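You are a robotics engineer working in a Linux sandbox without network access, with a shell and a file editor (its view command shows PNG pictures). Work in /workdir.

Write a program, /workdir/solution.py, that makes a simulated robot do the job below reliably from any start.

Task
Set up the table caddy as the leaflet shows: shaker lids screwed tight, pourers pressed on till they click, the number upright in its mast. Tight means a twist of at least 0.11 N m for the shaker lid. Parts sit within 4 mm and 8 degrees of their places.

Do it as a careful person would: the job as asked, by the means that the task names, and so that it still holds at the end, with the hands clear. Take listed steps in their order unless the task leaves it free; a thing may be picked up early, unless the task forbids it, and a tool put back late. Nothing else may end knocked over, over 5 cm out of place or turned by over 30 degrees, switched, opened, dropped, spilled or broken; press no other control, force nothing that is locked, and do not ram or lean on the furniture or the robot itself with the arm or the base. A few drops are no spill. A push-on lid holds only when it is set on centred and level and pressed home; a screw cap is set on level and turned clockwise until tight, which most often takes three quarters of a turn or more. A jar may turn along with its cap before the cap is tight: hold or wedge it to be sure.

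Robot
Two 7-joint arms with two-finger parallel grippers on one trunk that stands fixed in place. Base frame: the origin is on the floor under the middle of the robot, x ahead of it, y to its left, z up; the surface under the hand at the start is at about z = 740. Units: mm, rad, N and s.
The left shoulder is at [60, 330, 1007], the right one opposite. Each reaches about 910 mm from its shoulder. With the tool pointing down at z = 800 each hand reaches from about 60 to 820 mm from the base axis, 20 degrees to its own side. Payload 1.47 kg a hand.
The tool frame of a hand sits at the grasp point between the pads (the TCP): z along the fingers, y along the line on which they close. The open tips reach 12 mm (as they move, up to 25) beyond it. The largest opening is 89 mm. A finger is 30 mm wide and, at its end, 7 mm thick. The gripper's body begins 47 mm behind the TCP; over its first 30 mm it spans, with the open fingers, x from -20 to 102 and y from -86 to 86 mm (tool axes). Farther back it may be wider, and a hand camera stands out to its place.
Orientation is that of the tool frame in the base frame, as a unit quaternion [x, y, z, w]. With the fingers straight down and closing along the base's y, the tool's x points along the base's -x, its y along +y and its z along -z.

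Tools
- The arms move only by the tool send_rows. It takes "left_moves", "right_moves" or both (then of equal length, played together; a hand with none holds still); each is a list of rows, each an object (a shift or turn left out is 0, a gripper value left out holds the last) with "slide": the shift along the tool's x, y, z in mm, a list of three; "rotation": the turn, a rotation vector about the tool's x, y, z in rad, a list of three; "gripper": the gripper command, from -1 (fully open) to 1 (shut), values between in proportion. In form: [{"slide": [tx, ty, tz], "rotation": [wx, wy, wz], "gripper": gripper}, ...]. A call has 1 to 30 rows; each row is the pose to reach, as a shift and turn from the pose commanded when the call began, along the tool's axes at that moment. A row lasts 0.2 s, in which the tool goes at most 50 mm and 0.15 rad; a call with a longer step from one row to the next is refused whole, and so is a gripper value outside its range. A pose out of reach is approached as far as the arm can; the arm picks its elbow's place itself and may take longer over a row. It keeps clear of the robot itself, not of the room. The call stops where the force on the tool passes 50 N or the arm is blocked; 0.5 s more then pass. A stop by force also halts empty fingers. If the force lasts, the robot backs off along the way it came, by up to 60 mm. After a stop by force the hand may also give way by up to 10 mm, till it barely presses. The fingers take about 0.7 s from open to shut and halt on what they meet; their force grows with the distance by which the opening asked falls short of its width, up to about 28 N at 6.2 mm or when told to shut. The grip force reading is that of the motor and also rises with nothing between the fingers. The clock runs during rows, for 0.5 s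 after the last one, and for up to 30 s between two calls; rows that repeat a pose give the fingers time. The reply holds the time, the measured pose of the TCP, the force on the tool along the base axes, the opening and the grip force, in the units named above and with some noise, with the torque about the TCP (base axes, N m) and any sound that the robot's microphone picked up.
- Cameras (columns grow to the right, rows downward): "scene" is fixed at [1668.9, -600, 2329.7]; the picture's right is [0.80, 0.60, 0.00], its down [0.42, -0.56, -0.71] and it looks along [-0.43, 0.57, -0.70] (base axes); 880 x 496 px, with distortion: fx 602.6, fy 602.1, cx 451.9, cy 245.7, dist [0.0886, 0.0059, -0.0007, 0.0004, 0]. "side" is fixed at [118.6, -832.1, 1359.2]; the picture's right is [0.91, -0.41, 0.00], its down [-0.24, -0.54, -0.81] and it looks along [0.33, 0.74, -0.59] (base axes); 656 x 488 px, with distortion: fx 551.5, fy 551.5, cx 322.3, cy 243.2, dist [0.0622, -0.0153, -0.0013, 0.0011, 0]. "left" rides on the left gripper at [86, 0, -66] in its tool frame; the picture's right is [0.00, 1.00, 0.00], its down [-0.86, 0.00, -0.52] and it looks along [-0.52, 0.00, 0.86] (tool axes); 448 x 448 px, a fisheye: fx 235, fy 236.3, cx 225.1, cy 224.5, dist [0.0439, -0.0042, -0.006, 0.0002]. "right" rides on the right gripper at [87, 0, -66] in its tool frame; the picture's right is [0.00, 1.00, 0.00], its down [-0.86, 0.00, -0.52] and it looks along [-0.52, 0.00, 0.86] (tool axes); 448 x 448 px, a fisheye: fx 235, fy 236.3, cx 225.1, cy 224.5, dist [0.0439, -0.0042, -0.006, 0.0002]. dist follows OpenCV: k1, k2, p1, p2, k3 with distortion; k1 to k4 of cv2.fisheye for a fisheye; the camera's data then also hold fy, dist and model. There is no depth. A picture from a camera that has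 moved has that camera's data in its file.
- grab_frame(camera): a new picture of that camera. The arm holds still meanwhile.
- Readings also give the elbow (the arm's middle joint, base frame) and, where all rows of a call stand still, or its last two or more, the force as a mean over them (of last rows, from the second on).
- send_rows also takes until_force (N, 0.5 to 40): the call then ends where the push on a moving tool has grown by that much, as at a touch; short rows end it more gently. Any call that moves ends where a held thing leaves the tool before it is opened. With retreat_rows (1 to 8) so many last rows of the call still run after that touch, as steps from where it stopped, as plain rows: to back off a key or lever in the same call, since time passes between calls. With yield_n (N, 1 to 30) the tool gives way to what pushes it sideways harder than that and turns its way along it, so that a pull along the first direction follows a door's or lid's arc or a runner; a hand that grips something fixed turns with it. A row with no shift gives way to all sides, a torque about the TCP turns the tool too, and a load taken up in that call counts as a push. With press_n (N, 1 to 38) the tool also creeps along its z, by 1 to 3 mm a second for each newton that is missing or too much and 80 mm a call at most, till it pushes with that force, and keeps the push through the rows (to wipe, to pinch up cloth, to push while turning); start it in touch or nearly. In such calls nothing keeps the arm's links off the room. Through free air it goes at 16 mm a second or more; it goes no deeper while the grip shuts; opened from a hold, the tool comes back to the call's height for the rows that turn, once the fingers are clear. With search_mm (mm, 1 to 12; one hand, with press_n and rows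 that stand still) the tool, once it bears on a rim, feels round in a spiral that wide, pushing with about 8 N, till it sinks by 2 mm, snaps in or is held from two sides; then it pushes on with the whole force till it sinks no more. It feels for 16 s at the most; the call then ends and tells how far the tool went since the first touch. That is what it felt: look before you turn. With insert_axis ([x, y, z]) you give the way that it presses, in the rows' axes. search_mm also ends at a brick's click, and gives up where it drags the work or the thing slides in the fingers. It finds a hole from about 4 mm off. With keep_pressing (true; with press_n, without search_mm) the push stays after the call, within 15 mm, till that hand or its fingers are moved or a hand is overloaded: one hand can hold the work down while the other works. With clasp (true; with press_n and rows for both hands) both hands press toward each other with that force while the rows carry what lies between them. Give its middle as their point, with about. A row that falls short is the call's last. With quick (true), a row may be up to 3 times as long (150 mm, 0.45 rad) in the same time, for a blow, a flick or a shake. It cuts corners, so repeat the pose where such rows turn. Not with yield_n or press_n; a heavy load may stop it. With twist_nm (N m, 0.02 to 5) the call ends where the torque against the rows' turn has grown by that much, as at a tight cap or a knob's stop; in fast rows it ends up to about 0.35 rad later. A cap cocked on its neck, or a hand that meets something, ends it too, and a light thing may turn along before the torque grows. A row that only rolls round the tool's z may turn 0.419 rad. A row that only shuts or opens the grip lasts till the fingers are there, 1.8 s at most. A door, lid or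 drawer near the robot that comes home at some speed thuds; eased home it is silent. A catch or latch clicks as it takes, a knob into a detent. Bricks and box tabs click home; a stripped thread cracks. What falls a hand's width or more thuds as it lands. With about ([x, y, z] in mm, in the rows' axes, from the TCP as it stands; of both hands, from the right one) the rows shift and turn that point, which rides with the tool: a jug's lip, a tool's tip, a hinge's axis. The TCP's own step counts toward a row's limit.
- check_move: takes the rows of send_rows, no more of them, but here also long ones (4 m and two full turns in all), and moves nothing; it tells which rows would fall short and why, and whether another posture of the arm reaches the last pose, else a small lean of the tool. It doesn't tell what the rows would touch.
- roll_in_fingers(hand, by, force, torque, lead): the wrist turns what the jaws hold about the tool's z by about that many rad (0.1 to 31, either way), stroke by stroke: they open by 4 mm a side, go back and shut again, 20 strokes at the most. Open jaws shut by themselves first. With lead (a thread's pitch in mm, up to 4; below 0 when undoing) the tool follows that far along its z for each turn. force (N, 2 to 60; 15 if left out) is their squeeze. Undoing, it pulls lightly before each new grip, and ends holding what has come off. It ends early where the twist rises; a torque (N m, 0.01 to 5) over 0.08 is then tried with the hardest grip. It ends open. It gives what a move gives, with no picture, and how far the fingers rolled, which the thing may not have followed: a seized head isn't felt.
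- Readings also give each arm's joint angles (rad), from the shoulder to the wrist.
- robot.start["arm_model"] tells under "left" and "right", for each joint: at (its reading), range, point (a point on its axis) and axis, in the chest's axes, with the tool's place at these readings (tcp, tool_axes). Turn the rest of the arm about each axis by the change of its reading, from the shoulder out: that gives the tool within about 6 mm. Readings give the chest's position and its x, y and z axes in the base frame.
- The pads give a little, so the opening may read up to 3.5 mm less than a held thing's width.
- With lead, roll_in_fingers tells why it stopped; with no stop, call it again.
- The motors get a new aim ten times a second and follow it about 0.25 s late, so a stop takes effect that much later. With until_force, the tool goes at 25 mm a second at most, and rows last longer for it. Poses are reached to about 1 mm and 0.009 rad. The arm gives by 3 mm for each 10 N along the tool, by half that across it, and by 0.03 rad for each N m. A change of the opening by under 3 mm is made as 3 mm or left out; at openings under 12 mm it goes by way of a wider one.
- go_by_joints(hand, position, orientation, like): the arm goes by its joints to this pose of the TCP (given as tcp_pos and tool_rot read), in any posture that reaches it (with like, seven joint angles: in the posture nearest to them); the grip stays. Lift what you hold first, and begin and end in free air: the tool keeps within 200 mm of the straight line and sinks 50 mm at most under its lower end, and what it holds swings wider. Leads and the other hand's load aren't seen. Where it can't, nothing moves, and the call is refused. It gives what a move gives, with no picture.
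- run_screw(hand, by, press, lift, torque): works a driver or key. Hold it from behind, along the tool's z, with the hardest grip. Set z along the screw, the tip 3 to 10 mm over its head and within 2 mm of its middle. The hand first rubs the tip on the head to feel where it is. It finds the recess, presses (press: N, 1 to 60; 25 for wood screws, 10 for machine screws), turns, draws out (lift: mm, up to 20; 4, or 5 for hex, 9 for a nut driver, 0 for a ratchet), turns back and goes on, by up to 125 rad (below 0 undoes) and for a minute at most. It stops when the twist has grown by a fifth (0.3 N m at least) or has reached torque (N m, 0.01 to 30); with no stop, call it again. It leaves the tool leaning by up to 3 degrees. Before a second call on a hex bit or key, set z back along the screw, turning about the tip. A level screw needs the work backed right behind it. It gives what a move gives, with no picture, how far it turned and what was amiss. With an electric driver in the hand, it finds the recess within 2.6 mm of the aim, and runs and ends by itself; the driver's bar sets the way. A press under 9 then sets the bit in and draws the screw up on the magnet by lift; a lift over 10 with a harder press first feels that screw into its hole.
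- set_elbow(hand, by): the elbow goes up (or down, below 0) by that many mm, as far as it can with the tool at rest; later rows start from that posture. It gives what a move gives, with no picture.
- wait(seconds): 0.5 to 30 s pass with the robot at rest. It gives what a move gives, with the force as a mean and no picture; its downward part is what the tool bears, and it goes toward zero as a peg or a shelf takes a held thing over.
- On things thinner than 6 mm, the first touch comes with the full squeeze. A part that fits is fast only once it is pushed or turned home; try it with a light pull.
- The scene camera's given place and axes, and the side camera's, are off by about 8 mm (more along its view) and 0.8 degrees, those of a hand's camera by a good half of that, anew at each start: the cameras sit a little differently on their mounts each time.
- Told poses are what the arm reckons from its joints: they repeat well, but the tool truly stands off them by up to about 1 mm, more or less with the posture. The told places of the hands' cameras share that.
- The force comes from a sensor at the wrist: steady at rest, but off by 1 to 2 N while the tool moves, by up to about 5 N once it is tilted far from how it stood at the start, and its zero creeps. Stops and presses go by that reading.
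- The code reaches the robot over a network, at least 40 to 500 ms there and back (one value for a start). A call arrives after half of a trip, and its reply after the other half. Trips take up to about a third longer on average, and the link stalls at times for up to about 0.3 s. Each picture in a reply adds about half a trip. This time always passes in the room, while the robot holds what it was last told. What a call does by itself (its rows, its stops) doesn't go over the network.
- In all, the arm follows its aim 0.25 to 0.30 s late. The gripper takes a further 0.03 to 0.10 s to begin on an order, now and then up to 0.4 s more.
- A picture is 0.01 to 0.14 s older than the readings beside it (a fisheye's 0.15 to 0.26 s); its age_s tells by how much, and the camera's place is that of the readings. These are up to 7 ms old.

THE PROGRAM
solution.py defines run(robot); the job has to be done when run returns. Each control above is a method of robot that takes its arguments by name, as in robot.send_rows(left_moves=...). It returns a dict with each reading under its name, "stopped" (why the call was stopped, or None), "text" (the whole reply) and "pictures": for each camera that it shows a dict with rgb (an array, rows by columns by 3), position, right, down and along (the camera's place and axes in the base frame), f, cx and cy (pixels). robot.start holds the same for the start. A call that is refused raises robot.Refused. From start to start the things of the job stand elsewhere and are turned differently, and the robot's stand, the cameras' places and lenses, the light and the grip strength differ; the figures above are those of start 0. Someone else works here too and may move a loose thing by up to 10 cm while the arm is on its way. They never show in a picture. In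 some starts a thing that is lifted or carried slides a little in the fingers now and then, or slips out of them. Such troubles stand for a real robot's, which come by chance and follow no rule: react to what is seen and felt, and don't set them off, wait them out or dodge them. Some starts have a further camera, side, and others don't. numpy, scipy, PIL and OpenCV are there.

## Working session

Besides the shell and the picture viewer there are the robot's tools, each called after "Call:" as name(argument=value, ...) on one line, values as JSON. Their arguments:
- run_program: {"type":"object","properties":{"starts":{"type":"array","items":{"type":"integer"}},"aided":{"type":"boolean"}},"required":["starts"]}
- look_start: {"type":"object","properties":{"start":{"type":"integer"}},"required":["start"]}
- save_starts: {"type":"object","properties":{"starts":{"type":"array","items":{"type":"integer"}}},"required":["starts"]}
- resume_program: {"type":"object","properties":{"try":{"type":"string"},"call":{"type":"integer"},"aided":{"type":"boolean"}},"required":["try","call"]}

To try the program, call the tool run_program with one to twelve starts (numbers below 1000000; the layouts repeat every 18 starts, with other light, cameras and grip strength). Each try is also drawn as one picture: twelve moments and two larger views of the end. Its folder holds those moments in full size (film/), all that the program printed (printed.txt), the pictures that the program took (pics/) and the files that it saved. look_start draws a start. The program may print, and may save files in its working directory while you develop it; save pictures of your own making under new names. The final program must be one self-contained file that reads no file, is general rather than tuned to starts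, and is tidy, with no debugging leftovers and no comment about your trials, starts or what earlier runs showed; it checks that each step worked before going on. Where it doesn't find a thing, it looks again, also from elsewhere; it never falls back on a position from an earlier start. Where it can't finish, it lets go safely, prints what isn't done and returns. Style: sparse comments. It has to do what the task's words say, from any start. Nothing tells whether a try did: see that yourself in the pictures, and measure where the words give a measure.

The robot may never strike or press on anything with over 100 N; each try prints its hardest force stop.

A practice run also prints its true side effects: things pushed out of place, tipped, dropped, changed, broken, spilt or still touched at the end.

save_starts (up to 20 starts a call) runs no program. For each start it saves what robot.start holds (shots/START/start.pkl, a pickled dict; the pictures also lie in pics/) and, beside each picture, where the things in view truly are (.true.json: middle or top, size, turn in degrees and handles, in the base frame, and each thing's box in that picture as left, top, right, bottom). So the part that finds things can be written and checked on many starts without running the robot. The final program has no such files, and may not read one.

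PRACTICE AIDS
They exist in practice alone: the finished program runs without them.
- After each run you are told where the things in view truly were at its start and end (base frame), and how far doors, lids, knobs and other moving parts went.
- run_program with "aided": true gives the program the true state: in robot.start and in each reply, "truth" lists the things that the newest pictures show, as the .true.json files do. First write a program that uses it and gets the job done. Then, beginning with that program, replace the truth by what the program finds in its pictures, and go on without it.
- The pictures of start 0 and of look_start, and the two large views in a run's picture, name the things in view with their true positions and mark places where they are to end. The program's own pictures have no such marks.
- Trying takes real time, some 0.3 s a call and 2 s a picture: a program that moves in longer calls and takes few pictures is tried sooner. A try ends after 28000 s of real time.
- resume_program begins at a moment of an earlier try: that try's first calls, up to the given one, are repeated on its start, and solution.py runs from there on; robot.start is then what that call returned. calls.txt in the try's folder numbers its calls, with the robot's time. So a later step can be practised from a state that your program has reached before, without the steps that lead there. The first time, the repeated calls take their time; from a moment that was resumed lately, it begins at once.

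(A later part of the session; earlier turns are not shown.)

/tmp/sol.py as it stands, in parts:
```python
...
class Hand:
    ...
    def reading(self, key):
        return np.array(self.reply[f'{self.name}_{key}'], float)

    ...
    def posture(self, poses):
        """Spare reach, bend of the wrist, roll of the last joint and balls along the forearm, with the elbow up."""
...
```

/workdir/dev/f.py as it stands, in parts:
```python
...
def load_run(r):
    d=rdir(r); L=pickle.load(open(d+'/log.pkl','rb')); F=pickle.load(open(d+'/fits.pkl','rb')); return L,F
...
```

```bash
cd /workdir && cat src/80_job*; cat dev/build.py dev/trace.py dev/ed.py n.sh
```

```text
# ---------------------------------------------------------------- the steps of the leaflet

ATTEMPTS = 8
PITCH = 4.0
TIGHT = 0.18
CANT = 11 * DEG
GIVE = np.array([0.25, 0.25, 0.35])


class Job(Worker):
    def sink(self, hand, pose, force, by=3.0, step=2.5):
        """Lowers the held thing till it bears; returns how far above the pose it then is."""
        hand.line_to(raised(pose, -by), step, until_force=force)
        return hand.tcp[2] - pose[2]

    def goal(self, name, base, **manner):
        return Goal(SEATS[name][base], self.scene.get(base), **manner)

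    def feel_in(self, hand, pose):
        """Lowers the held thing into a hole, feeling round for it if it lands on the rim."""
        if self.sink(hand, pose, 4, 4) > 5:
            hand.search()
        return hand.tcp[2] - pose[2] < 5

    def confirm(self, hand, goal):
        """Lets go and checks in a picture that the thing sits in its place."""
        thing = self.let_go(hand, goal.base)
        thing.position, thing.frame = goal.place, goal.base.frame
        view = hand.look()
        self.scene.measure(self.scene.get('caddy'), [view], 6)
        if self.scene.shown(thing, [view]) < SEATED:
            raise Trouble(f'the {thing.name} does not sit in its place')

    def insert(self, things, goal):
        move = self.fetch(things, goal)
        hand, caddy = move.hand, self.scene.get('caddy')
        for _ in range(4):
            _, pose = self.bring(hand, goal, move.set_yaw)
            if self.feel_in(hand, pose) and self.scene.still_there(caddy, hand.look()):
                return self.confirm(hand, goal)
            hand.move(raised(pose, goal.rise), 8)
        raise Trouble(f'the {move.thing.name} does not go in')

    def seat_jar(self, name):
        self.insert([self.scene.get(name)], self.goal(name, 'caddy', rise=36))

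    def seat_mast(self, name):
        self.insert([self.scene.get(name)], self.goal(name, 'caddy', turns=(0, PI), rise=36))

    def screw_lid(self, name):
        goal = self.goal('lid', name, rise=22, back=40, sweep=6)
        hand, seen = self.grip_again(goal) if self.scene.on(goal.base) else self.set_lid_on(goal)
        self.tighten(hand, seen)
        goal.base.closed = True
        self.confirm(hand, goal)

    def set_lid_on(self, goal):
        move = self.fetch(self.scene.loose('lid'), goal)
        hand = move.hand
        for _ in range(4):
            seen, pose = self.bring(hand, goal, move.set_yaw)
            if 2 < self.sink(hand, pose, 4, 0, 1.5) < 9.5:
                return hand, seen
            hand.move(raised(pose, goal.rise), 8)
        raise Trouble('the lid does not sit on the neck')

    def grip_again(self, goal):
        """Grips a lid that is on its jar but not yet tight."""
        lid = self.scene.on(goal.base)[0]
        move = self.choose([lid], goal)
        if not move:
            raise Trouble('the lid is out of reach')
        self.seize(replace(move, yaw=move.set_yaw))
        self.scene.measure_held(move.hand, move.hand.look())
        goal.base.position = np.r_[lid.position[:2], goal.base.position[2]]
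        return move.hand, goal

    def stroke_range(self, hand, goal):
        """The yaws between which the hand can turn about the lid, clockwise."""
        costs = set_costs(hand, 'lid', hand.hold, replace(goal, sweep=0, back=0, rise=0), self.obstacles(hand, self.scene.get(goal.base.name)))
        here = int(np.abs(wrap(YAWS - hand.pose[3])).argmin())
        costs, rolls = np.roll(costs, -here), np.roll(hand.posture(goal.pose(hand.hold, YAWS))[2], -here)
        fine = costs <= costs[np.arange(-goal.sweep, 1)].max() + 0.8
        ahead, behind = (int(np.argmin(np.r_[[fine[k * way] and abs(rolls[k * way] - rolls[0]) < 2.6 for k in range(1, 13)], False])) for way in (-1, 1))
        ahead = max(ahead, 4)
        yaw = hand.pose[3]
        return yaw + min(behind, 14 - ahead) * 10 * DEG, yaw - ahead * 10 * DEG

    def tighten(self, hand, goal):
        """Runs the lid down its thread stroke by stroke, then draws it tight."""
        lid, hold, yaw = hand.held, hand.hold, hand.pose[3]
        first, last = self.stroke_range(hand, goal)
        height, rest, snug = lid.position[2] - goal.place[2], None, False

        def helix(angle):
            return raised(goal.pose(hold, angle), max(height - PITCH * max(yaw - angle, 0) / (2 * PI), 0))

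        for _ in range(18):
            hand.call([{'gripper': 1}] + hand.rows([raised(helix(yaw), -1.0 if snug else -2.5)] * 2))
            hand.held = lid
            if snug:
                twist = self.draw_tight(hand, goal, [helix(angle) for angle in np.arange(yaw, last, -3 * DEG)[:12]], rest)
                if twist > TIGHT:
                    if height > 4:
                        raise Trouble('the lid jams before it is down')
                    return
                snug = twist > 0.07
            else:
                stroke = [raised(helix(angle), -2.5) for angle in np.linspace(yaw, last, int((yaw - last) / 0.11) + 2)]
                snug = bool(hand.call(hand.rows(stroke[1:]), twist_nm=0.1)) or rest is not None and self.twist(hand, rest) > 0.07
            here = hand.near(helix(last + 1))[3]
            height, yaw = height - PITCH * (yaw - here) / (2 * PI), here
            hand.held, lid.base, snug = None, self.scene.get(goal.base.name), snug or height < -0.5
            hand.grip(WIDTHS['lid'] + 13)
            if hand.follow([helix(angle) for angle in np.linspace(yaw, first, int((first - yaw) / 0.13) + 2)]):
                raise Trouble('the hand cannot turn back')
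            yaw, rest = first, hand.wrench
        raise Trouble('the lid does not get tight')

    def twist(self, hand, rest):
        """The torque against a clockwise turn, about the held thing's own axis."""
        load = hand.wrench - rest
        return (load[3:] + np.cross(hand.tcp - hand.held.position, load[:3]) / 1000) @ hand.held.frame[:, 2]

    def draw_tight(self, hand, goal, poses, rest):
        """Cants the jar till it jams in its well, turns the lid on in small steps and returns the greatest twist."""
        pivot, across = goal.base.point(z=12), self.scene.get('caddy').frame[:, 1]
        others = self.obstacles(hand, self.scene.get(goal.base.name))

        def cost(way):
            ends = np.array([canted(pose, pivot, way, CANT) for pose in (poses[0], poses[-1])])
            return np.minimum(hand.strain(ends), 50).sum() + 8 * np.exp(-hand.gaps(ends, others, WIDTHS['lid']) / 6).sum()

        way = min(across, -across, key=cost)
        shift, twist = np.zeros(3), 0.0
        for share, pose in [(share, poses[0]) for share in (0.35, 0.65, 0.85, 1)] + [(1, pose) for pose in poses]:
            if hand.follow([shifted(canted(pose, pivot, way, share * CANT), shift)]):
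                break
            twist = max(twist, self.twist(hand, rest) if pose is not poses[0] else 0)
            if twist > TIGHT:
                break
            excess = hand.force - rest[:3] - 3.5 * UP + 4.5 * way
            shift = np.clip(shift + np.clip(GIVE * excess, -1.5, 1.5), [-8, -8, -3], [8, 8, 4])
        pose = pose + [0, 0, 0, 2 * DEG, 0]
        hand.follow([shifted(canted(pose, pivot, way, part * share * CANT), part * shift) for part in np.linspace(1, 0, 6)])
        return twist

    def press_pourer(self, name):
        jar = self.scene.get(name)
        for hand in self.hands:
            hand.clicks = 0
        try:
            if not self.scene.on(jar):
                self.insert(self.scene.loose('pourer'), self.goal('pourer', name, rise=30))
            if not any(hand.clicks for hand in self.hands):
                self.press_home(self.scene.on(jar)[0])
        finally:
            jar.closed = any(hand.clicks for hand in self.hands)

    def press_home(self, pourer):
        """Presses on the cap with the fingertips on both sides of the spout, harder step by step, till it clicks."""
        options = []
        for hand, lean in product(self.hands, np.r_[LEANS, -32 * DEG, -42 * DEG]):
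            poses = pressing(pourer, YAWS, lean)
            costs = pick_costs(hand, poses, 'card', self.scene.but(pourer, pourer.base)) + np.abs(wrap(YAWS - hand.pose[3])) / 5
            options.append((costs.min() + np.linalg.norm(hand.tcp - pourer.position) / 500, hand, YAWS[costs.argmin()], lean))
        _, hand, yaw, lean = min(options, key=lambda option: option[0])
        self.use(hand)
        hand.grip(JAWS['pourer'])
        self.go(hand, raised(pressing(pourer, yaw, lean), 45))
        view = hand.look()
        self.scene.measure(self.scene.get('caddy'), [view])
        self.scene.measure(pourer, [view], 5)
        hand.grip(13)
        pose, rest = pressing(pourer, yaw, lean), hand.force
        if abs(self.sink(hand, pose, 4, 4, 2) - 1) < 4.5:
            pose = start = hand.pose
            for _ in range(18):
                load = hand.force - rest
                pose = shifted(pose, np.clip(GIVE * (load - 48 * UP), -2.5, 2.5))
                if hand.clicks or load[2] > 41 or hand.tcp[2] < start[2] - 6 or hand.follow([pose]):
                    break
        hand.line_to(raised(hand.pose, 8), 8)
        hand.move(raised(hand.pose, 40), 12)
        if not hand.clicks:
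            raise Trouble('the pourer does not click')

    def slot_card(self, name):
        goal = self.goal(name, 'mast', turns=(0, PI), rise=32)
        move = self.fetch([self.scene.get(name)], goal)
        hand = move.hand
        for overshoot in 2.5, 5, 0.5, 7:
            seen, pose = self.bring(hand, goal, move.set_yaw)
            if self.enter_slot(hand, seen, pose, overshoot) and self.sink(hand, pose, 3, 4, 1.0) < 5:
                return self.confirm(hand, goal)
            hand.move(raised(hand.pose, 22), 8)
        raise Trouble('the card does not go into the slot')

    def enter_slot(self, hand, goal, pose, overshoot):
        """Dips one corner of the card into the slot, takes up the mast's play with it and swings the card upright."""
        way = min(1, -1, key=lambda way: hand.strain(pose + [0, 0, 20, 0, way * 14 * DEG]))
        along, across = heading(pose[3]) * way, heading(pose[3] + PI / 2)
        corner = (goal.place - 30 * along - pose[:3]) @ tool_of(pose)

        def tipped(tilt, inset, depth):
            lean = pose[4] + way * tilt * DEG
            place = goal.place + (inset - 30) * along + aside * across + (13 - depth) * UP
            return np.r_[place - axes(pose[3], lean) @ corner, pose[3], lean]

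        for aside in 0, 0.9, -0.9, 1.8, -1.8:
            hand.move(tipped(14, 9, -14), 10)
            hand.move(tipped(14, 9, -6), 3)
            aside += (tipped(14, 9, -6)[:3] - hand.tcp) @ across
            if self.sink(hand, tipped(14, 9, 6), 2, 0, 0.8) < 2.5:
                hand.follow(between(tipped(14, 9, 6), tipped(11, -overshoot, 6), 1.5)
                            + between(tipped(11, -overshoot, 6), tipped(0, -overshoot, 6), 0.7), until_force=5)
                return abs(hand.pose[4] - pose[4]) < 1.5 * DEG
        return False

    def steps(self):
        """The steps still to do, in their order."""
        seated = {thing.name for thing in self.scene.things if thing.base and thing.base.kind != 'holder'}
        closed = {thing.name for thing in self.scene.things if thing.closed}
        groups = (('{} shaker in its well', self.seat_jar, SHAKERS, seated), ('lid tight on the {}', self.screw_lid, SHAKERS, closed),
                  ('{} cruet in its well', self.seat_jar, CRUETS, seated), ('pourer clicked onto the {}', self.press_pourer, CRUETS, closed),
                  ('{} in its socket', self.seat_mast, ['mast'], seated), ('number {} in the mast', self.slot_card, ['card'], seated))
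        return [(title.format(name), step, name) for title, step, names, done in groups for name in names if name not in done]

    def inspect(self):
        """Checks from three sides that all parts sit in the caddy."""
        caddy = self.scene.get('caddy')
        hand = min(self.hands, key=lambda hand: np.linalg.norm(hand.tcp - caddy.position))
        self.use(hand)
        self.go(hand, (min(caddy.position[0] - 60, 540), caddy.position[1], 1020, 0, 10 * DEG))
        hand.grip(OPEN)
        views = []
        for aside, yaw in (-90, 40), (0, 0), (90, -40):
            self.go(hand, (min(caddy.position[0] - 60, 540), caddy.position[1] + aside, 1020, yaw * DEG, 10 * DEG))
            views.append(hand.look())
        self.scene.measure(caddy, views)
        for thing in self.scene.things:
            if thing.base and not self.scene.on(thing) and self.scene.shown(thing, views) < SEATED:
                thing.base.closed = False
                raise Lost(thing)

    def clear(self, keep=()):
        """Lifts both hands clear, after putting back what they hold unless it is of a kind to keep."""
        for hand in self.hands:
            if hand.held and hand.held.base:
                self.let_go(hand, hand.held.base)
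            if hand.tcp[2] < 950:
                hand.line_to(raised(hand.pose, 45), 15)
            if hand.held and hand.held.kind not in keep:
                self.put_back(hand)

    def attempt(self, action, *arguments):
        try:
            action(*arguments)
        except (Trouble, self.hands[0].robot.Refused) as trouble:
            print('Trouble:', trouble)
            return False
        return True

    def set_up(self, attempt):
        self.clear(keep=FLAT)
        if not any(hand.held for hand in self.hands):
            self.survey(attempt)
        for _, step, name in self.steps():
            step(name)
        self.inspect()

    def work(self):
        done = any(self.attempt(self.set_up, attempt) for attempt in range(ATTEMPTS))
        if not done:
            self.attempt(self.clear)
        for hand in self.hands:
            if hand.held:
                self.attempt(self.lay_down, hand)
            self.attempt(self.park, hand)
        if not done:
            print('Not done:', '; '.join([title for title, _, _ in self.steps()] + ['final check']))

    def lay_down(self, hand):
        """Lowers the held thing right where it is till it bears, and lets go."""
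        hand.line_to(raised(hand.pose, TABLE - hand.tcp[2]), 5, until_force=3)
        self.let_go(hand, None)


def run(robot):
    Job(robot).work()
import glob,sys
def source(extra=(),upto='99'):
    return ''.join(open(f).read() for f in sorted(glob.glob('/workdir/src/*.py')) if f.split('/')[-1][:2]<=upto)+''.join('\n'+open(f).read() for f in extra)
if __name__=='__main__':
    open('/workdir/solution.py','w').write(source(sys.argv[1:]))
import pickle as _pk, time as _time, traceback as _tb, copy as _cp
np.set_printoptions(precision=1,suppress=True,linewidth=200)
_LOG=[]; _FITS=[]; _F=open('notes.txt','w'); _S={'truth':None,'calls':0,'clock':0}
def note(*a): print(f"[{_S['calls']} {_S['clock']:.0f}s]",*a,file=_F,flush=True)
class _Proxy:
    def __init__(s,r): s._r=r; s.start=r.start; s.Refused=r.Refused
    def __getattr__(s,n):
        def f(**k):
            try: r=getattr(s._r,n)(**k)
            except s.Refused as e: note('REFUSED',n,str(e)[:200]); raise
            _S['calls']+=1; _S['clock']=r.get('clock',_S['clock'])
            if n=='grab_frame': _S['pic']=r['pictures'][k['camera']]; _S['truth']=r.get('truth')
            elif n=='check_move':
                if 'fall short' in r['text']: note('  check:',r['text'][:260].replace('\n',' '))
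            else:
                h='left' if 'left_moves' in k or k.get('hand')=='left' else 'right'; rows=k.get(h+'_moves',[])
                o={a:(np.round(b,2).tolist() if a!='keep_pressing' else b) for a,b in k.items() if not a.endswith('_moves') and a not in('insert_axis','hand')}
                if rows and 'gripper' in rows[0]: o['g']=round(rows[0]['gripper'],2)
                x={a:b for a,b in r.items() if a=='heard' or 'out of reach' in a or 'went since' in a}
                R=Rotation.from_quat(r[h+'_tool_rot']).as_matrix()
                note('   >',h[0],len(rows),o or '',np.array(r[h+'_tcp_pos']),'%.1f %.1f'%(np.degrees(np.arctan2(R[0,1],-R[1,1])),np.degrees(np.arctan2(R[2,0],-R[2,2]))),'F',r[h+'_ft_force'],'Tz',r[h+'_wrist_torque'][2],'w',r[h+'_grip_width'],'j67',r[h+'_joint angles'][5:],(r['stopped'] or '').split('):')[-1][:60],x or '')
            return r
        return f
def _wrap(cls,name,after=None,before=None):
    f=getattr(cls,name) if cls else globals()[name]
    def g(*a,**k):
        if before: before(*a,**k)
        r=f(*a,**k)
        if after: after(r,*a,**k)
        return r
    setattr(cls,name,g) if cls else globals().__setitem__(name,g)
def _look(v,h):
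    v.index=len(_LOG); v.truth=_S['truth']; note('  look',v.index)
    _LOG.append(dict(cam=h.name,tag=_S.get('tag',''),pic=_S['pic'],state={k:x for k,x in h.reply.items() if k not in('pictures','truth','text')},truth=_S['truth'],mount=h.mount.copy(),white=v.white))
_NM={'caddy':'table caddy','holder':'number holder','mast':'number mast','card':'table number card','lid':'shaker lid','herbs':'herb shaker'}
def _err(thing,pos,fr,T):
    n=_NM.get(thing.name,thing.name if thing.kind=='pourer' else thing.name+' '+thing.kind); c=[t for t in T or [] if t['name']==n]
    if not c or thing.kind=='leaflet': return ''
    mid=pos+fr[:,2]*SOLIDS[thing.kind][-1][4]/2; t=min(c,key=lambda t:np.linalg.norm(mid-t['centre']))
    return f"err {mid-t['centre']} tilt {np.degrees(np.arccos(min(1,fr[2,2]))):.1f}/{t['tilt']}"
def _track(r,sc,thing,views,span,yaw=0.,start=None):
    v=views[-1]; _FITS.append(dict(view=v.index,views=[w.index for w in views],kind=thing.kind,name=thing.name,position=r.position,frame=r.frame,score=r.score,span=span,yaw=yaw,start=(thing.position,thing.frame),things=[(t.name,t.kind,t.position,t.frame) for t in sc.things if t is not thing]))
    if _S.get('quiet'): return
    note('  fit',len(_FITS)-1,thing.name,'v',v.index,span,'score %.2f seen %.2f'%(r.score,r.seen),'d',(r.position-thing.position)@spin(yaw),_err(thing,r.position,r.frame,v.truth))
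def _held(r,sc,hand,view):
    _S['quiet']=False; t=hand.held; F=_FITS[-12:]
    note('  HELD',len(_FITS)-11,t.name,'v',view.index,' '.join('%.2f'%f['score'] for f in F[1::2]),'d',(t.position-F[0]['start'][0])@spin(hand.pose[3]),_err(t,t.position,t.frame,view.truth))
_wrap(Scene,'measure_held',_held,lambda *a:_S.update(quiet=True))
_wrap(Hand,'look',_look); _wrap(Scene,'track',_track)
_wrap(None,'calibrate',lambda r,*a:note('calibrate',r[0],r[1],np.round(r[2],2).tolist()))
_wrap(Scene,'take_stock',lambda r,sc,views,c:note('stock',r,[(t.name,t.position.round().tolist()) for t in sc.things]))
_wrap(Worker,'seize',None,lambda s,m:note('TAKE',m.thing.name,m.hand.name,'cost %.1f yaw %.0f lean %.0f set %.0f'%(m.cost,*np.degrees([m.yaw,m.lean,m.set_yaw]))))
_wrap(Worker,'works',lambda r,s,m,g:r or note('  no way',m.thing.name,m.hand.name,'cost %.1f yaw %.0f lean %.0f set %.0f'%(m.cost,*np.degrees([m.yaw,m.lean,m.set_yaw]))))
for _n in('seat_jar','screw_lid','press_pourer','seat_mast','slot_card','put_down','bring','tighten','confirm','enter_slot','inspect','draw_tight','press_home','clear','stopovers','put_back','follow_caddy','grip_again','lay_down'):
    if hasattr(Job,_n): _wrap(Job,_n,None,lambda s,*a,_n=_n,**k:(note('==',_n,*[x if isinstance(x,str) else getattr(x,'name','') for x in a]),_S.update(tag=_n)))
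_wrap(Job,'twist',lambda r,*a:note('  twist %.3f'%r))
def _tinit(s,*a): Exception.__init__(s,*a); _S['quiet']=False; note('TROUBLE',type(s).__name__,getattr(a[0],'name',a[0]) if a else '')
Trouble.__init__=_tinit
_run=run
def run(robot):
    t=_time.time()
    try: _run(_Proxy(robot))
    except Exception: note(_tb.format_exc()); print('EXC',_tb.format_exc()[-300:])
    finally: note('end real %.0f'%(_time.time()-t)); _pk.dump(_LOG,open('log.pkl','wb')); _pk.dump(_FITS,open('fits.pkl','wb'))
def sub(p,a,b,new):
    p='/workdir/'+p; s=open(p).read(); i=s.index(a); j=s.index(b,i) if b else len(s); open(p,'w').write(s[:i]+new+s[j:])
def rep(p,a,b):
    p='/workdir/'+p; s=open(p).read(); assert s.count(a)==1,(p,a,s.count(a)); open(p,'w').write(s.replace(a,b))
B,V,FI,MO,FD,H,S,P,M,J,T='src/10_base.py src/20_view.py src/25_fit.py src/30_models.py src/35_find.py src/40_hand.py src/50_scene.py src/60_plan.py src/70_moves.py src/80_job.py dev/trace.py'.split()
#!/bin/bash
# n.sh RUN [from [to]] : brief notes; with from: all lines of these calls
for d in /workdir/runs/$1*; do echo "--- $d"
if [ -z "$2" ]; then grep -E "==|TAKE|TROUBLE|calibrate|Error|no way|REFUSED|end real|stock" $d/notes.txt | grep -vE "== (bring|confirm)" | cut -c1-150
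else awk -v a=$2 -v b=${3:-99999} '{n=substr($1,2)+0; if(n>=a&&n<=b)print}' $d/notes.txt | sed 's/the force on the tool changed by as much as was asked.*/FORCE/; s/  */ /g' | cut -c1-230; fi; done
```

```bash
cd /workdir && cp -r src src_v3 && cat dev/f.py dev/h.py dev/x3.py dev/starts.py && ls runs | tail -30
```

```text
from h import *
def rdir(r): return sorted(glob.glob(f'/workdir/runs/{r}*'))[0]
def load_run(r):
    d=rdir(r); L=pickle.load(open(d+'/log.pkl','rb')); F=pickle.load(open(d+'/fits.pkl','rb')); return L,F
def rview(L,i):
    e=L[i]; v=mkview(e,{e['cam']:e['mount']}); v.white=e['white']; v.index=i; return v
def scene_of(f):
    sc=Scene(); sc.things=[Thing(*t) for t in f['things']]; t=Thing(f['name'],f['kind'],*f['start']); sc.things.append(t); return sc,t
def showfit(L,f,size=200,zoom=2,raw=False,pos=None,fr=None):
    v=rview(L,f['view']); pos=f['position'] if pos is None else pos; fr=f['frame'] if fr is None else fr
    e=placed(SHAPES[f['kind']]((v.eye-pos)@fr),pos,fr); sc,t=scene_of(f); ok=~sc.hidden(t)(e[:,0],v)&v.colours(e[:,0])[1]
    return crop(v,e[:,0].mean(0),size,zoom,[] if raw else [(e[ok,0],(255,0,255)),(e[~ok,0],(0,160,255))])
if __name__=='__main__':
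    r,size,zoom,cols,*idx=sys.argv[1:]; L,F=load_run(r); ims=[]
    for i in idx:
        raw=i.endswith('r'); k=int(i.rstrip('r')); ims.append(label(showfit(L,F[k],int(size),int(zoom),raw),f"{k} {F[k]['name']} {F[k]['score']:.2f}"))
    mont(ims,int(cols))
import sys,time,pickle,glob
sys.path.insert(0,'/workdir/dev')
from build import source
from data import *
open('/tmp/sol.py','w').write(source()); sys.path.insert(0,'/tmp')
from sol import *
import sol
def mkview(e,mount=None):
    h=e['cam']; s=e['state']
    v=View(e['pic'],np.array(s[h+'_tcp_pos'],float),Rotation.from_quat(s[h+'_tool_rot']).as_matrix(),s[h+'_grip_width'],np.zeros(6) if mount is None else mount[h]); v.hand=h; v.tag=e['tag']; v.truth=e.get('truth')
    return v
def rload(r): return pickle.load(open(glob.glob(f'/workdir/runs/{r}*')[0]+'/log.pkl','rb'))
def whiten(vs):
    for h in('left','right'):
        g=[v for v in vs if v.hand==h]
        if not g: continue
        c=np.vstack([v.counter_colours() for v in g]); tint=np.median(c/c.mean(1,keepdims=True),0)
        for v in g: v.balance(tint)
def mont(ims,cols,name='a',scale=1):
    ims=[np.clip(i,0,255).astype(np.uint8) for i in ims]; ims=[np.dstack([i]*3) if i.ndim==2 else i for i in ims]
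    H=max(i.shape[0] for i in ims);W=max(i.shape[1] for i in ims)
    ims=[cv2.copyMakeBorder(np.ascontiguousarray(i),0,H-i.shape[0]+2,0,W-i.shape[1]+2,cv2.BORDER_CONSTANT) for i in ims]
    while len(ims)%cols: ims.append(np.zeros_like(ims[0]))
    im=np.vstack([np.hstack(ims[i:i+cols]) for i in range(0,len(ims),cols)])
    if scale!=1: im=cv2.resize(im,None,fx=scale,fy=scale,interpolation=cv2.INTER_AREA if scale<1 else cv2.INTER_CUBIC)
    cv2.imwrite(f'/workdir/v/{name}.png',im[...,::-1])
def top(a): return np.ascontiguousarray(a.swapaxes(0,1)[::-1,::-1])
def label(im,t):
    im=np.ascontiguousarray(np.clip(im,0,255).astype(np.uint8)); cv2.putText(im,str(t),(3,12),0,.45,(0,255,255),1); return im
def survey(s):
    M=pickle.load(open('/workdir/dev/mounts.pkl','rb'))[s]; L=load(s); vs=[mkview(e,M) for e in L[2:]]; whiten(vs); return vs,truth(L)
def crop(v,P,size=50,zoom=4,draw=()):
    c=v.project(np.array(P,float)); A=np.array([[zoom,0,size*zoom/2-zoom*c[0]],[0,zoom,size*zoom/2-zoom*c[1]]])
    im=np.clip(cv2.warpAffine(v.rgb/v.white*165,A,(size*zoom,size*zoom),flags=cv2.INTER_CUBIC),0,255).astype(np.uint8)
    for pts,col in draw:
        for u in v.project(pts)@A[:,:2].T+A[:,2]: cv2.circle(im,(int(u[0]*8),int(u[1]*8)),8,col,-1,cv2.LINE_AA,3)
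    return im[::-1,::-1]
def gn(views,outline,p,scale,wi=(4,3,2,2,1.5,1.5,1.5,1.5),damp=.3):
    p=np.array(p,float); scale=np.array(scale,float)
    for w in wi:
        J=[];O=[];Wt=[]
        for v in views:
            e,seen=outline(p,v); t=Trace(v,e,7); o,wt=t.nearest(w); wt=wt*seen
            J.append(np.stack([((v.project(outline(p+d,v)[0][:,0])-t.at)*t.normal).sum(1)*100 for d in np.diag(scale/100)],1)); O.append(o); Wt.append(wt)
        J=np.vstack(J);O=np.hstack(O);Wt=np.hstack(Wt); p+=scale*np.linalg.solve(J.T*Wt@J+damp*np.eye(len(p)),J.T*Wt@O)
    return p,np.sqrt((Wt*O**2).sum()/Wt.sum())
def views0(r,idx):
    M=pickle.load(open('/workdir/dev/mounts_ba.pkl','rb'))[0]; L=rload(r); vs=[mkview(L[i],M) for i in idx]
    for v in vs: v.balance(np.float32([174,148,119.5] if v.hand=='left' else [151,124,100]))
    return vs
def shown(v,o,P,size=130,zoom=3):
    e,seen=o; return crop(v,P,size,zoom,[(e[seen,0],(255,0,255))])
def rg(r,z,n,whole,pos,eye,c=(0,0),F=np.eye(3)):
    a=np.linspace(0,2*PI,n,endpoint=False); e=np.stack([np.array([*c,z])+r*heading(a),heading(a+PI/2)],1); f=facing(e,(eye-pos)@F); return placed(e,pos,F),(f if whole>0 else ~f if whole<0 else f|True)
cat=lambda parts:(np.vstack([a for a,b in parts]),np.hstack([b for a,b in parts]))
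def drawn(v,shape,pos,F,size=130,zoom=3,c=None):
    e=placed(shape((v.eye-pos)@F),pos,F); return crop(v,e[:,0].mean(0) if c is None else c,size,zoom,[(e[:,0],(255,0,255))])
def _which(robot):
    c=[t for t in robot.start['truth'] if t['name']=='table caddy'][0]['centre']
    return min(_CADDY,key=lambda s:np.linalg.norm(np.array(_CADDY[s])-c))
def _drop(job,thing,rng,spot=None,height=None,moving=None):
    spots=job.scene.free_spots(thing,thing.position); spot=spots[0] if spot is None else spot
    goal=Goal(np.r_[spot[:2],thing.position[2]+5],up=thing.frame[2].round(),turns=() if thing.upright and thing.kind not in FLAT else (thing.yaw,),rise=60)
    move=job.choose([thing],goal); hand=move.hand; job.take(move)
    height=rng.uniform(35,140) if height is None else height; moving=rng.random()<.5 if moving is None else moving
    pose=raised(goal.pose(hand.hold,move.set_yaw),height); job.go(hand,pose)
    way=heading(np.float64(rng.uniform(0,2*PI)))*moving
    hand.move(shifted(pose,-25*way)); hand.held=None; thing.base=None
    rows=hand.rows([shifted(pose,(k*22-25)*way) for k in (1,2,3)]); rows[0]['gripper']=1-2*(WIDTHS[thing.kind]+12)/OPEN
    hand.call(rows); thing.position=np.r_[spot[:2],thing.position[2]-height-5]
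    hand.move(raised(hand.pose,50)); v=hand.look()
    n=_NM.get(thing.name,thing.name if thing.kind=='pourer' else thing.name+' '+thing.kind); c=[t for t in v.truth if t['name']==n]
    t=min(c,key=lambda t:np.linalg.norm(np.array(t['centre'])[:2]-spot[:2])) if c else None
    note('DROP',thing.name,'h %.0f'%height,moving,spot,t and (t['centre'],t['tilt'],t['yaw']))
    if t: thing.position=np.r_[t['centre'][:2],TABLE]
def drops(robot):
    job=Job(robot); job.survey(0); rng=np.random.default_rng(int(abs(job.scene.get('caddy').position[0])))
    for thing in sorted([t for t in job.scene.things if t.kind in PARTS],key=lambda t:['lid','pourer','card','mast','shaker','cruet'].index(t.kind)):
        try: _drop(job,thing,rng)
        except Exception as e: note('SKIP',thing.name,repr(e)); job.attempt(job.clear)
    note('SURVEY',len(_LOG)); job.attempt(job.survey,0)
_whole=_run
def _run(robot): (drops if _which(robot) in _DROPS else _whole)(robot)
_CADDY={0: [349.0, -108.0, 756.0], 1: [629.0, -37.0, 756.0], 2: [580.0, 44.0, 756.0], 3: [498.0, -48.0, 756.0], 4: [419.0, -40.0, 756.0], 5: [529.0, -35.0, 756.0], 6: [641.0, -28.0, 756.0], 7: [555.0, 10.0, 756.0], 8: [644.0, 13.0, 756.0], 9: [672.0, -42.0, 756.0], 10: [513.0, -77.0, 756.0], 11: [691.0, -72.0, 756.0], 12: [581.0, -135.0, 756.0], 13: [669.0, 117.0, 756.0], 14: [660.0, -37.0, 756.0], 15: [455.0, -55.0, 756.0], 16: [525.0, -142.0, 756.0], 17: [651.0, -31.0, 756.0]}
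020_start9
021_start0
022_start0
023_start0
023_start1
023_start2
024_start0
024_start1
024_start3
025_start0
025_start1
025_start3
026_start1
027_start1
028_start0
028_start1
028_start3
029_start0
030_start0
031_start1
032_start0
032_start1
032_start3
033_start1
033_start2
033_start3
033_start4
033_start5
033_start7
034_start4
```

```bash
cd /workdir && grep -hE "fit [0-9]+ .* \(4, 4, [04], 0, 0, [04]\)" runs/03[0-3]*/notes.txt | awk '{n=$5; for(i=1;i<=NF;i++) if($i=="score") s[n]=s[n]" "$(i+1)} END{for(k in s) print k":"s[k]}' | while read l; do echo "$l" | tr ' ' '\n' | sort | tr '\n' ' '; echo; done; grep -h -B3 "slipped" runs/0[23]*/notes.txt | cut -c1-170 | sed 's/  */ /g' | head -60
```

```text
0.40 0.40 0.43 0.57 0.58 oil: 
-0.00 -0.00 -0.00 -0.03 -0.03 -0.03 0.01 0.01 0.01 0.04 0.04 0.07 0.07 0.08 0.08 0.77 0.80 0.83 0.83 0.84 0.84 0.85 0.86 0.86 0.87 0.88 0.89 0.89 0.90 0.90 0.90 0.90 0.91 0.91 0.93 lid: 
0.44 0.55 0.55 0.56 0.56 0.57 0.58 0.59 0.62 chili: 
0.37 0.52 0.52 0.53 0.56 0.56 0.58 0.61 0.62 cheese: 
0.31 0.31 0.38 0.52 0.52 0.53 0.53 0.54 0.55 0.55 0.57 0.58 0.58 0.58 0.60 0.61 0.61 0.62 0.63 vinegar: 
0.21 0.26 0.27 0.29 0.30 0.34 0.35 0.36 0.36 0.37 0.38 0.41 0.42 0.42 0.49 0.51 0.55 0.57 0.58 0.58 0.58 0.59 0.59 0.59 0.59 0.60 0.60 0.60 0.61 0.61 0.61 0.62 0.62 0.62 0.62 0.63 0.63 0.63 0.63 0.64 0.64 0.64 0.64 0.64 0.64 0.65 0.65 0.65 0.65 0.65 0.66 0.66 0.67 0.68 0.69 card: 
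0.17 0.19 0.23 0.23 0.24 0.24 0.25 0.26 0.26 0.27 0.28 0.28 0.29 0.32 0.33 0.51 0.53 0.55 0.58 0.59 0.59 0.60 0.60 0.61 0.62 0.62 0.63 0.65 0.65 0.66 0.66 0.66 0.66 0.67 0.67 0.67 0.67 0.68 0.68 0.70 0.70 0.70 0.70 0.71 0.71 0.71 0.71 0.71 0.72 0.72 0.72 0.72 0.73 0.73 0.73 0.73 0.74 mast: 
0.44 0.48 0.50 0.51 0.53 0.55 0.56 0.61 0.62 0.67 0.68 0.68 0.70 0.71 0.73 0.74 0.75 0.77 pourer: 
0.33 0.34 0.34 0.35 0.36 0.36 0.36 0.36 0.43 0.49 0.51 0.51 0.52 0.52 0.52 0.60 herbs: 
[121 230s] == bring right 
[123 233s] > r 5 [330.2 127.2 897.6] -20.0 -0.5 F [0.1, -0.3, -0.1] Tz 0.0 w 29.7 j67 [1.26, 0.831] the held thing left the tool; the commanded pose is now the 
[124 234s] > r 0 {'seconds': 1} [330.2 127.2 897.6] -20.0 -0.5 F [-0.2, 0.0, -0.2] Tz 0.0 w 0.0 j67 [1.26, 0.829] 
[124 234s] TROUBLE Trouble the herbs slipped out of the hand
--
[75 130s] > r 3 [ 411.5 -301.3 810.1] 10.1 -8.0 F [0.2, 0.1, 0.3] Tz -0.01 w 46.8 j67 [0.761, -0.201] 
[76 132s] > r 10 [ 481.5 -201.5 865.1] 10.0 -8.2 F [0.1, 0.3, 0.9] Tz 0.0 w 0.0 j67 [1.052, -0.19] the held thing left the tool; the commanded pose is now the 
[77 134s] > r 0 {'seconds': 1} [ 481.3 -201.8 864.9] 9.9 -8.0 F [0.4, 0.1, 0.6] Tz -0.01 w 0.0 j67 [1.049, -0.188] 
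[77 134s] TROUBLE Trouble the lid slipped out of the hand
[77 134s] SKIP lid Trouble('the lid slipped out of the hand')
```

```bash
cd /workdir && grep -E "fit [0-9]+ .* \(4, 4, [04], 0, 0, [04]\)" runs/03[0-3]*/notes.txt | sed 's/  */ /g; s/notes.txt://; s/runs.//' | awk '{for(i=1;i<=NF;i++) if($i=="score") sc=$(i+1); if(sc>0.29 && sc<0.5) print}' | sed 's/(4, 4, ., 0, 0, .)//' | cut -c1-140
cat > /tmp/el.py <<'E'
from f import *
class R: start={'chest position':[0,0,1007],'left_tcp_pos':[0,0,0],'left_tool_rot':[0,1,0,0],'right_tcp_pos':[0,0,0],'right_tool_rot':[0,1,0,0]}
out=[]
for r in ('033_start3','033_start1','033_start4','033_start2'):
    L,F=load_run(r)
    for e in L:
        s=e['state']; h=Hand(R,e['cam']); h.reply=s; h.shoulder=np.array(s['chest position'])+[60,330*h.side,0]
        sp,b,ro,fa=h.posture(h.pose); el=fa[0]+(fa[1]-fa[0])/70*351
        out.append((sp,el[2],h.reading('elbow')[2]))
out=np.array(out); d=out[:,1]-out[:,2]; print(np.percentile(d,[0,5,25,50,75,90,95,100]).round()); print(out[d>40].round().tolist())
E
cd dev && PYTHONPATH=.:$PYTHONPATH python3 /tmp/el.py
```

```text
032_start0/[56 88s] fit 3 card v 12  score 0.35 seen 3.14 d [-4.6 3.7 0. ] err [ 4.1 87.7 128. ] tilt 0.0/0
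032_start0/[181 323s] fit 50 herbs v 33  score 0.34 seen 4.00 d [ 0.9 -0.8 0. ] err [ -65.4 -245.8 21. ] tilt 0.0/90
032_start0/[418 805s] fit 151 herbs v 54  score 0.36 seen 4.00 d [ 0.1 -0.6 0. ] err [ -64.2 -245.2 21. ] tilt 0.0/90
032_start0/[529 1019s] fit 216 herbs v 74  score 0.36 seen 3.85 d [-0.4 -0.3 0. ] err [ -65.6 -245. 21. ] tilt 0.0/90
032_start0/[637 1221s] fit 281 herbs v 98  score 0.34 seen 4.00 d [-0.7 -1.5 0. ] err [ -64.9 -246.1 21. ] tilt 0.0/90
032_start0/[746 1430s] fit 346 herbs v 111  score 0.36 seen 4.00 d [ 0.8 -0.3 0. ] err [ -64.4 -245. 21. ] tilt 0.0/90
032_start0/[854 1632s] fit 411 herbs v 131  score 0.36 seen 3.85 d [-0.7 -1.1 0. ] err [ -64.9 -245.7 21. ] tilt 0.0/90
032_start0/[963 1842s] fit 476 herbs v 155  score 0.35 seen 4.00 d [ 0.7 -1. 0. ] err [ -64.5 -245.5 21. ] tilt 0.0/90
032_start1/[56 72s] fit 3 card v 12  score 0.42 seen 3.42 d [-5.6 2. 0. ] err [ 24.2 81.5 128. ] tilt 0.0/0
032_start1/[417 680s] fit 140 oil v 44  score 0.40 seen 1.00 d [0.9 0.5 0. ] err [ 0.7 -0.1 0.5] tilt 0.0/0
032_start1/[562 891s] fit 232 pourer v 68  score 0.48 seen 1.00 d [-0.7 2.2 0. ] err [-0.6 2.9 -1. ] tilt 0.0/0
032_start3/[56 85s] fit 3 card v 1  score 0.36 seen 2.25 d [ 2.1 -2.2 0. ] err [ 0.4 82.4 128. ] tilt 0.0/0
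033_start1/[56 72s] fit 3 card v 12  score 0.34 seen 2.60 d [-3.4 -2.4 0. ] err [ 26.6 77.1 128. ] tilt 0.0/0
033_start1/[548 858s] fit 144 oil v 58  score 0.40 seen 1.00 d [ 0.7 -0.2 0. ] err [-0.5 -0.9 0.5] tilt 0.0/0
033_start2/[328 475s] fit 30 vinegar v 50  score 0.31 seen 4.00 d [-2.6 -1.2 0. ] err [-141.5 1. 40.5] tilt 0.0/90
033_start3/[56 85s] fit 3 card v 1  score 0.38 seen 2.44 d [-1.4 -4.7 0. ] err [ -2.9 80. 128. ] tilt 0.0/0
033_start3/[128 230s] fit 63 herbs v 27  score 0.49 seen 1.00 d [0.5 0.1 0. ] err [-0.8 -0.8 0. ] tilt 0.0/0
033_start4/[56 72s] fit 2 card v 12  score 0.42 seen 2.30 d [1. 3. 0.] err [0.6 2.9 0. ] tilt 0.0/0
033_start4/[515 879s] fit 193 oil v 81  score 0.43 seen 1.00 d [-0.3 -1.3 0. ] err [0.1 0.3 0.5] tilt 0.0/0
033_start4/[592 988s] fit 260 pourer v 96  score 0.44 seen 1.00 d [-0. -2.2 0. ] err [-0. -3.7 -1. ] tilt 0.0/0
033_start4/[746 1209s] fit 346 card v 124  score 0.49 seen 2.39 d [ 0.5 -0.8 0. ] err [-0.1 -0.1 0. ] tilt 0.0/0
033_start4/[929 1484s] fit 355 card v 163  score 0.41 seen 2.32 d [1.1 3.6 0. ] err [0.9 2.6 0. ] tilt 0.0/0
033_start5/[55 81s] fit 1 mast v 8  score 0.32 seen 3.57 d [ 0.2 -0.1 0. ] err [-86.6 265.2 3.5] tilt 0.0/0
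033_start5/[55 81s] fit 3 card v 12  score 0.36 seen 2.39 d [ 2.4 -0. 0. ] err [ -6.7 85.2 128. ] tilt 0.0/0
033_start5/[342 556s] fit 29 herbs v 55  score 0.43 seen 4.00 d [-1.5 0.8 0. ] err [ 176.6 -224.2 21. ] tilt 0.0/90
033_start5/[342 556s] fit 30 vinegar v 48  score 0.38 seen 4.00 d [-2.1 -0.6 0. ] err [ -3. -133.9 8.5] tilt 0.0/0
033_start5/[342 556s] fit 32 mast v 54  score 0.33 seen 3.59 d [ 0.5 -0.3 0. ] err [ 2.8 258.1 7.5] tilt 0.0/0
033_start5/[342 556s] fit 33 card v 55  score 0.37 seen 2.63 d [-0.1 3.9 0. ] err [153.3 228.7 24. ] tilt 0.0/80
033_start7/[56 82s] fit 3 card v 9  score 0.30 seen 2.20 d [-2.7 -0.9 0. ] err [ -2.4 85.1 128. ] tilt 0.0/0
033_start7/[334 496s] fit 30 cheese v 57  score 0.37 seen 4.00 d [-2.7 0.2 0. ] err [ 183. -251.7 21. ] tilt 0.0/90
033_start7/[334 496s] fit 31 chili v 51  score 0.44 seen 4.00 d [-0.3 -1.4 0. ] err [-85.7 -51.4 21. ] tilt 0.0/90
033_start7/[334 496s] fit 32 herbs v 51  score 0.33 seen 4.00 d [ 3.5 -4.1 0. ] err [-238.9 -160.3 21. ] tilt 0.0/90
033_start7/[334 496s] fit 33 vinegar v 51  score 0.31 seen 4.00 d [2. 0.4 0. ] err [ -54.2 -130.4 41.5] tilt 0.0/91
[ -4.  -1.   0.   2.  21.  74. 122. 265.]
[[265.0, 1301.0, 1232.0], [244.0, 1304.0, 1152.0], [327.0, 1278.0, 1186.0], [289.0, 1297.0, 1249.0], [288.0, 1292.0, 1242.0], [125.0, 1280.0, 1195.0], [176.0, 1227.0, 1154.0], [188.0, 1211.0, 1128.0], [112.0, 1212.0, 1008.0], [113.0, 1211.0, 1016.0], [116.0, 1214.0, 1026.0], [110.0, 1209.0, 1031.0], [183.0, 1295.0, 1096.0], [167.0, 1297.0, 1086.0], [144.0, 1289.0, 1047.0], [219.0, 1304.0, 1039.0], [181.0, 1298.0, 1105.0], [185.0, 1302.0, 1100.0], [136.0, 1207.0, 1086.0], [170.0, 1203.0, 1076.0], [113.0, 1212.0, 972.0], [113.0, 1212.0, 981.0], [112.0, 1211.0, 987.0], [111.0, 1209.0, 996.0], [302.0, 1290.0, 1223.0],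 [319.0, 1272.0, 1204.0], [322.0, 1290.0, 1230.0], [338.0, 1269.0, 1196.0], [331.0, 1261.0, 1195.0], [127.0, 1235.0, 1193.0], [133.0, 1218.0, 1171.0], [328.0, 1264.0, 1216.0], [264.0, 1304.0, 1196.0], [265.0, 1300.0, 1236.0], [370.0, 1234.0, 1188.0], [321.0, 1279.0, 1120.0], [338.0, 1254.0, 1112.0], [127.0, 1235.0, 1152.0], [133.0, 1217.0, 1131.0], [183.0, 1261.0, 1179.0], [188.0, 1251.0, 1166.0], [181.0, 1266.0, 1187.0], [142.0, 1228.0, 1086.0], [144.0, 1212.0, 1063.0], [275.0, 1300.0, 1179.0], [243.0, 1294.0, 1198.0], [305.0, 1295.0, 1244.0], [315.0, 1286.0, 1232.0], [303.0, 1304.0, 1216.0], [269.0, 1301.0, 1223.0], [159.0, 1265.0, 1219.0], [171.0, 1246.0, 1195.0], [190.0, 1270.0, 1228.0], [286.0, 1298.0, 1157.0], [226.0, 1304.0, 1154.0], [192.0, 1270.0, 1214.0], [196.0, 1261.0, 1203.0], [191.0, 1269.0, 1216.0], [195.0, 1260.0, 1204.0], [191.0, 1269.0, 1218.0], [196.0, 1261.0, 1207.0], [182.0, 1277.0, 1230.0], [59.0, 1193.0, 1148.0], [68.0, 1175.0, 1124.0], [214.0, 1268.0, 1207.0], [216.0, 1251.0, 1186.0], [211.0, 1251.0, 1202.0], [213.0, 1251.0, 1201.0], [209.0, 1263.0, 1217.0], [106.0, 1225.0, 1148.0], [110.0, 1218.0, 1139.0], [102.0, 1231.0, 1157.0], [388.0, 1304.0, 1252.0], [395.0, 1302.0, 1260.0], [265.0, 1297.0, 1203.0], [264.0, 1290.0, 1188.0], [259.0, 1295.0, 1194.0], [264.0, 1290.0, 1190.0], [260.0, 1295.0, 1199.0], [262.0, 1290.0, 1192.0], [260.0, 1295.0, 1202.0], [264.0, 1290.0, 1194.0], [271.0, 1303.0, 1118.0], [271.0, 1299.0, 1166.0], [355.0, 1254.0, 1162.0], [302.0, 1290.0, 1085.0], [318.0, 1272.0, 1087.0], [291.0, 1294.0, 1234.0], [328.0, 1264.0, 1194.0], [280.0, 1297.0, 1248.0], [317.0, 1273.0, 1210.0], [292.0, 1295.0, 1217.0], [325.0, 1278.0, 1218.0], [337.0, 1254.0, 1197.0]]
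```

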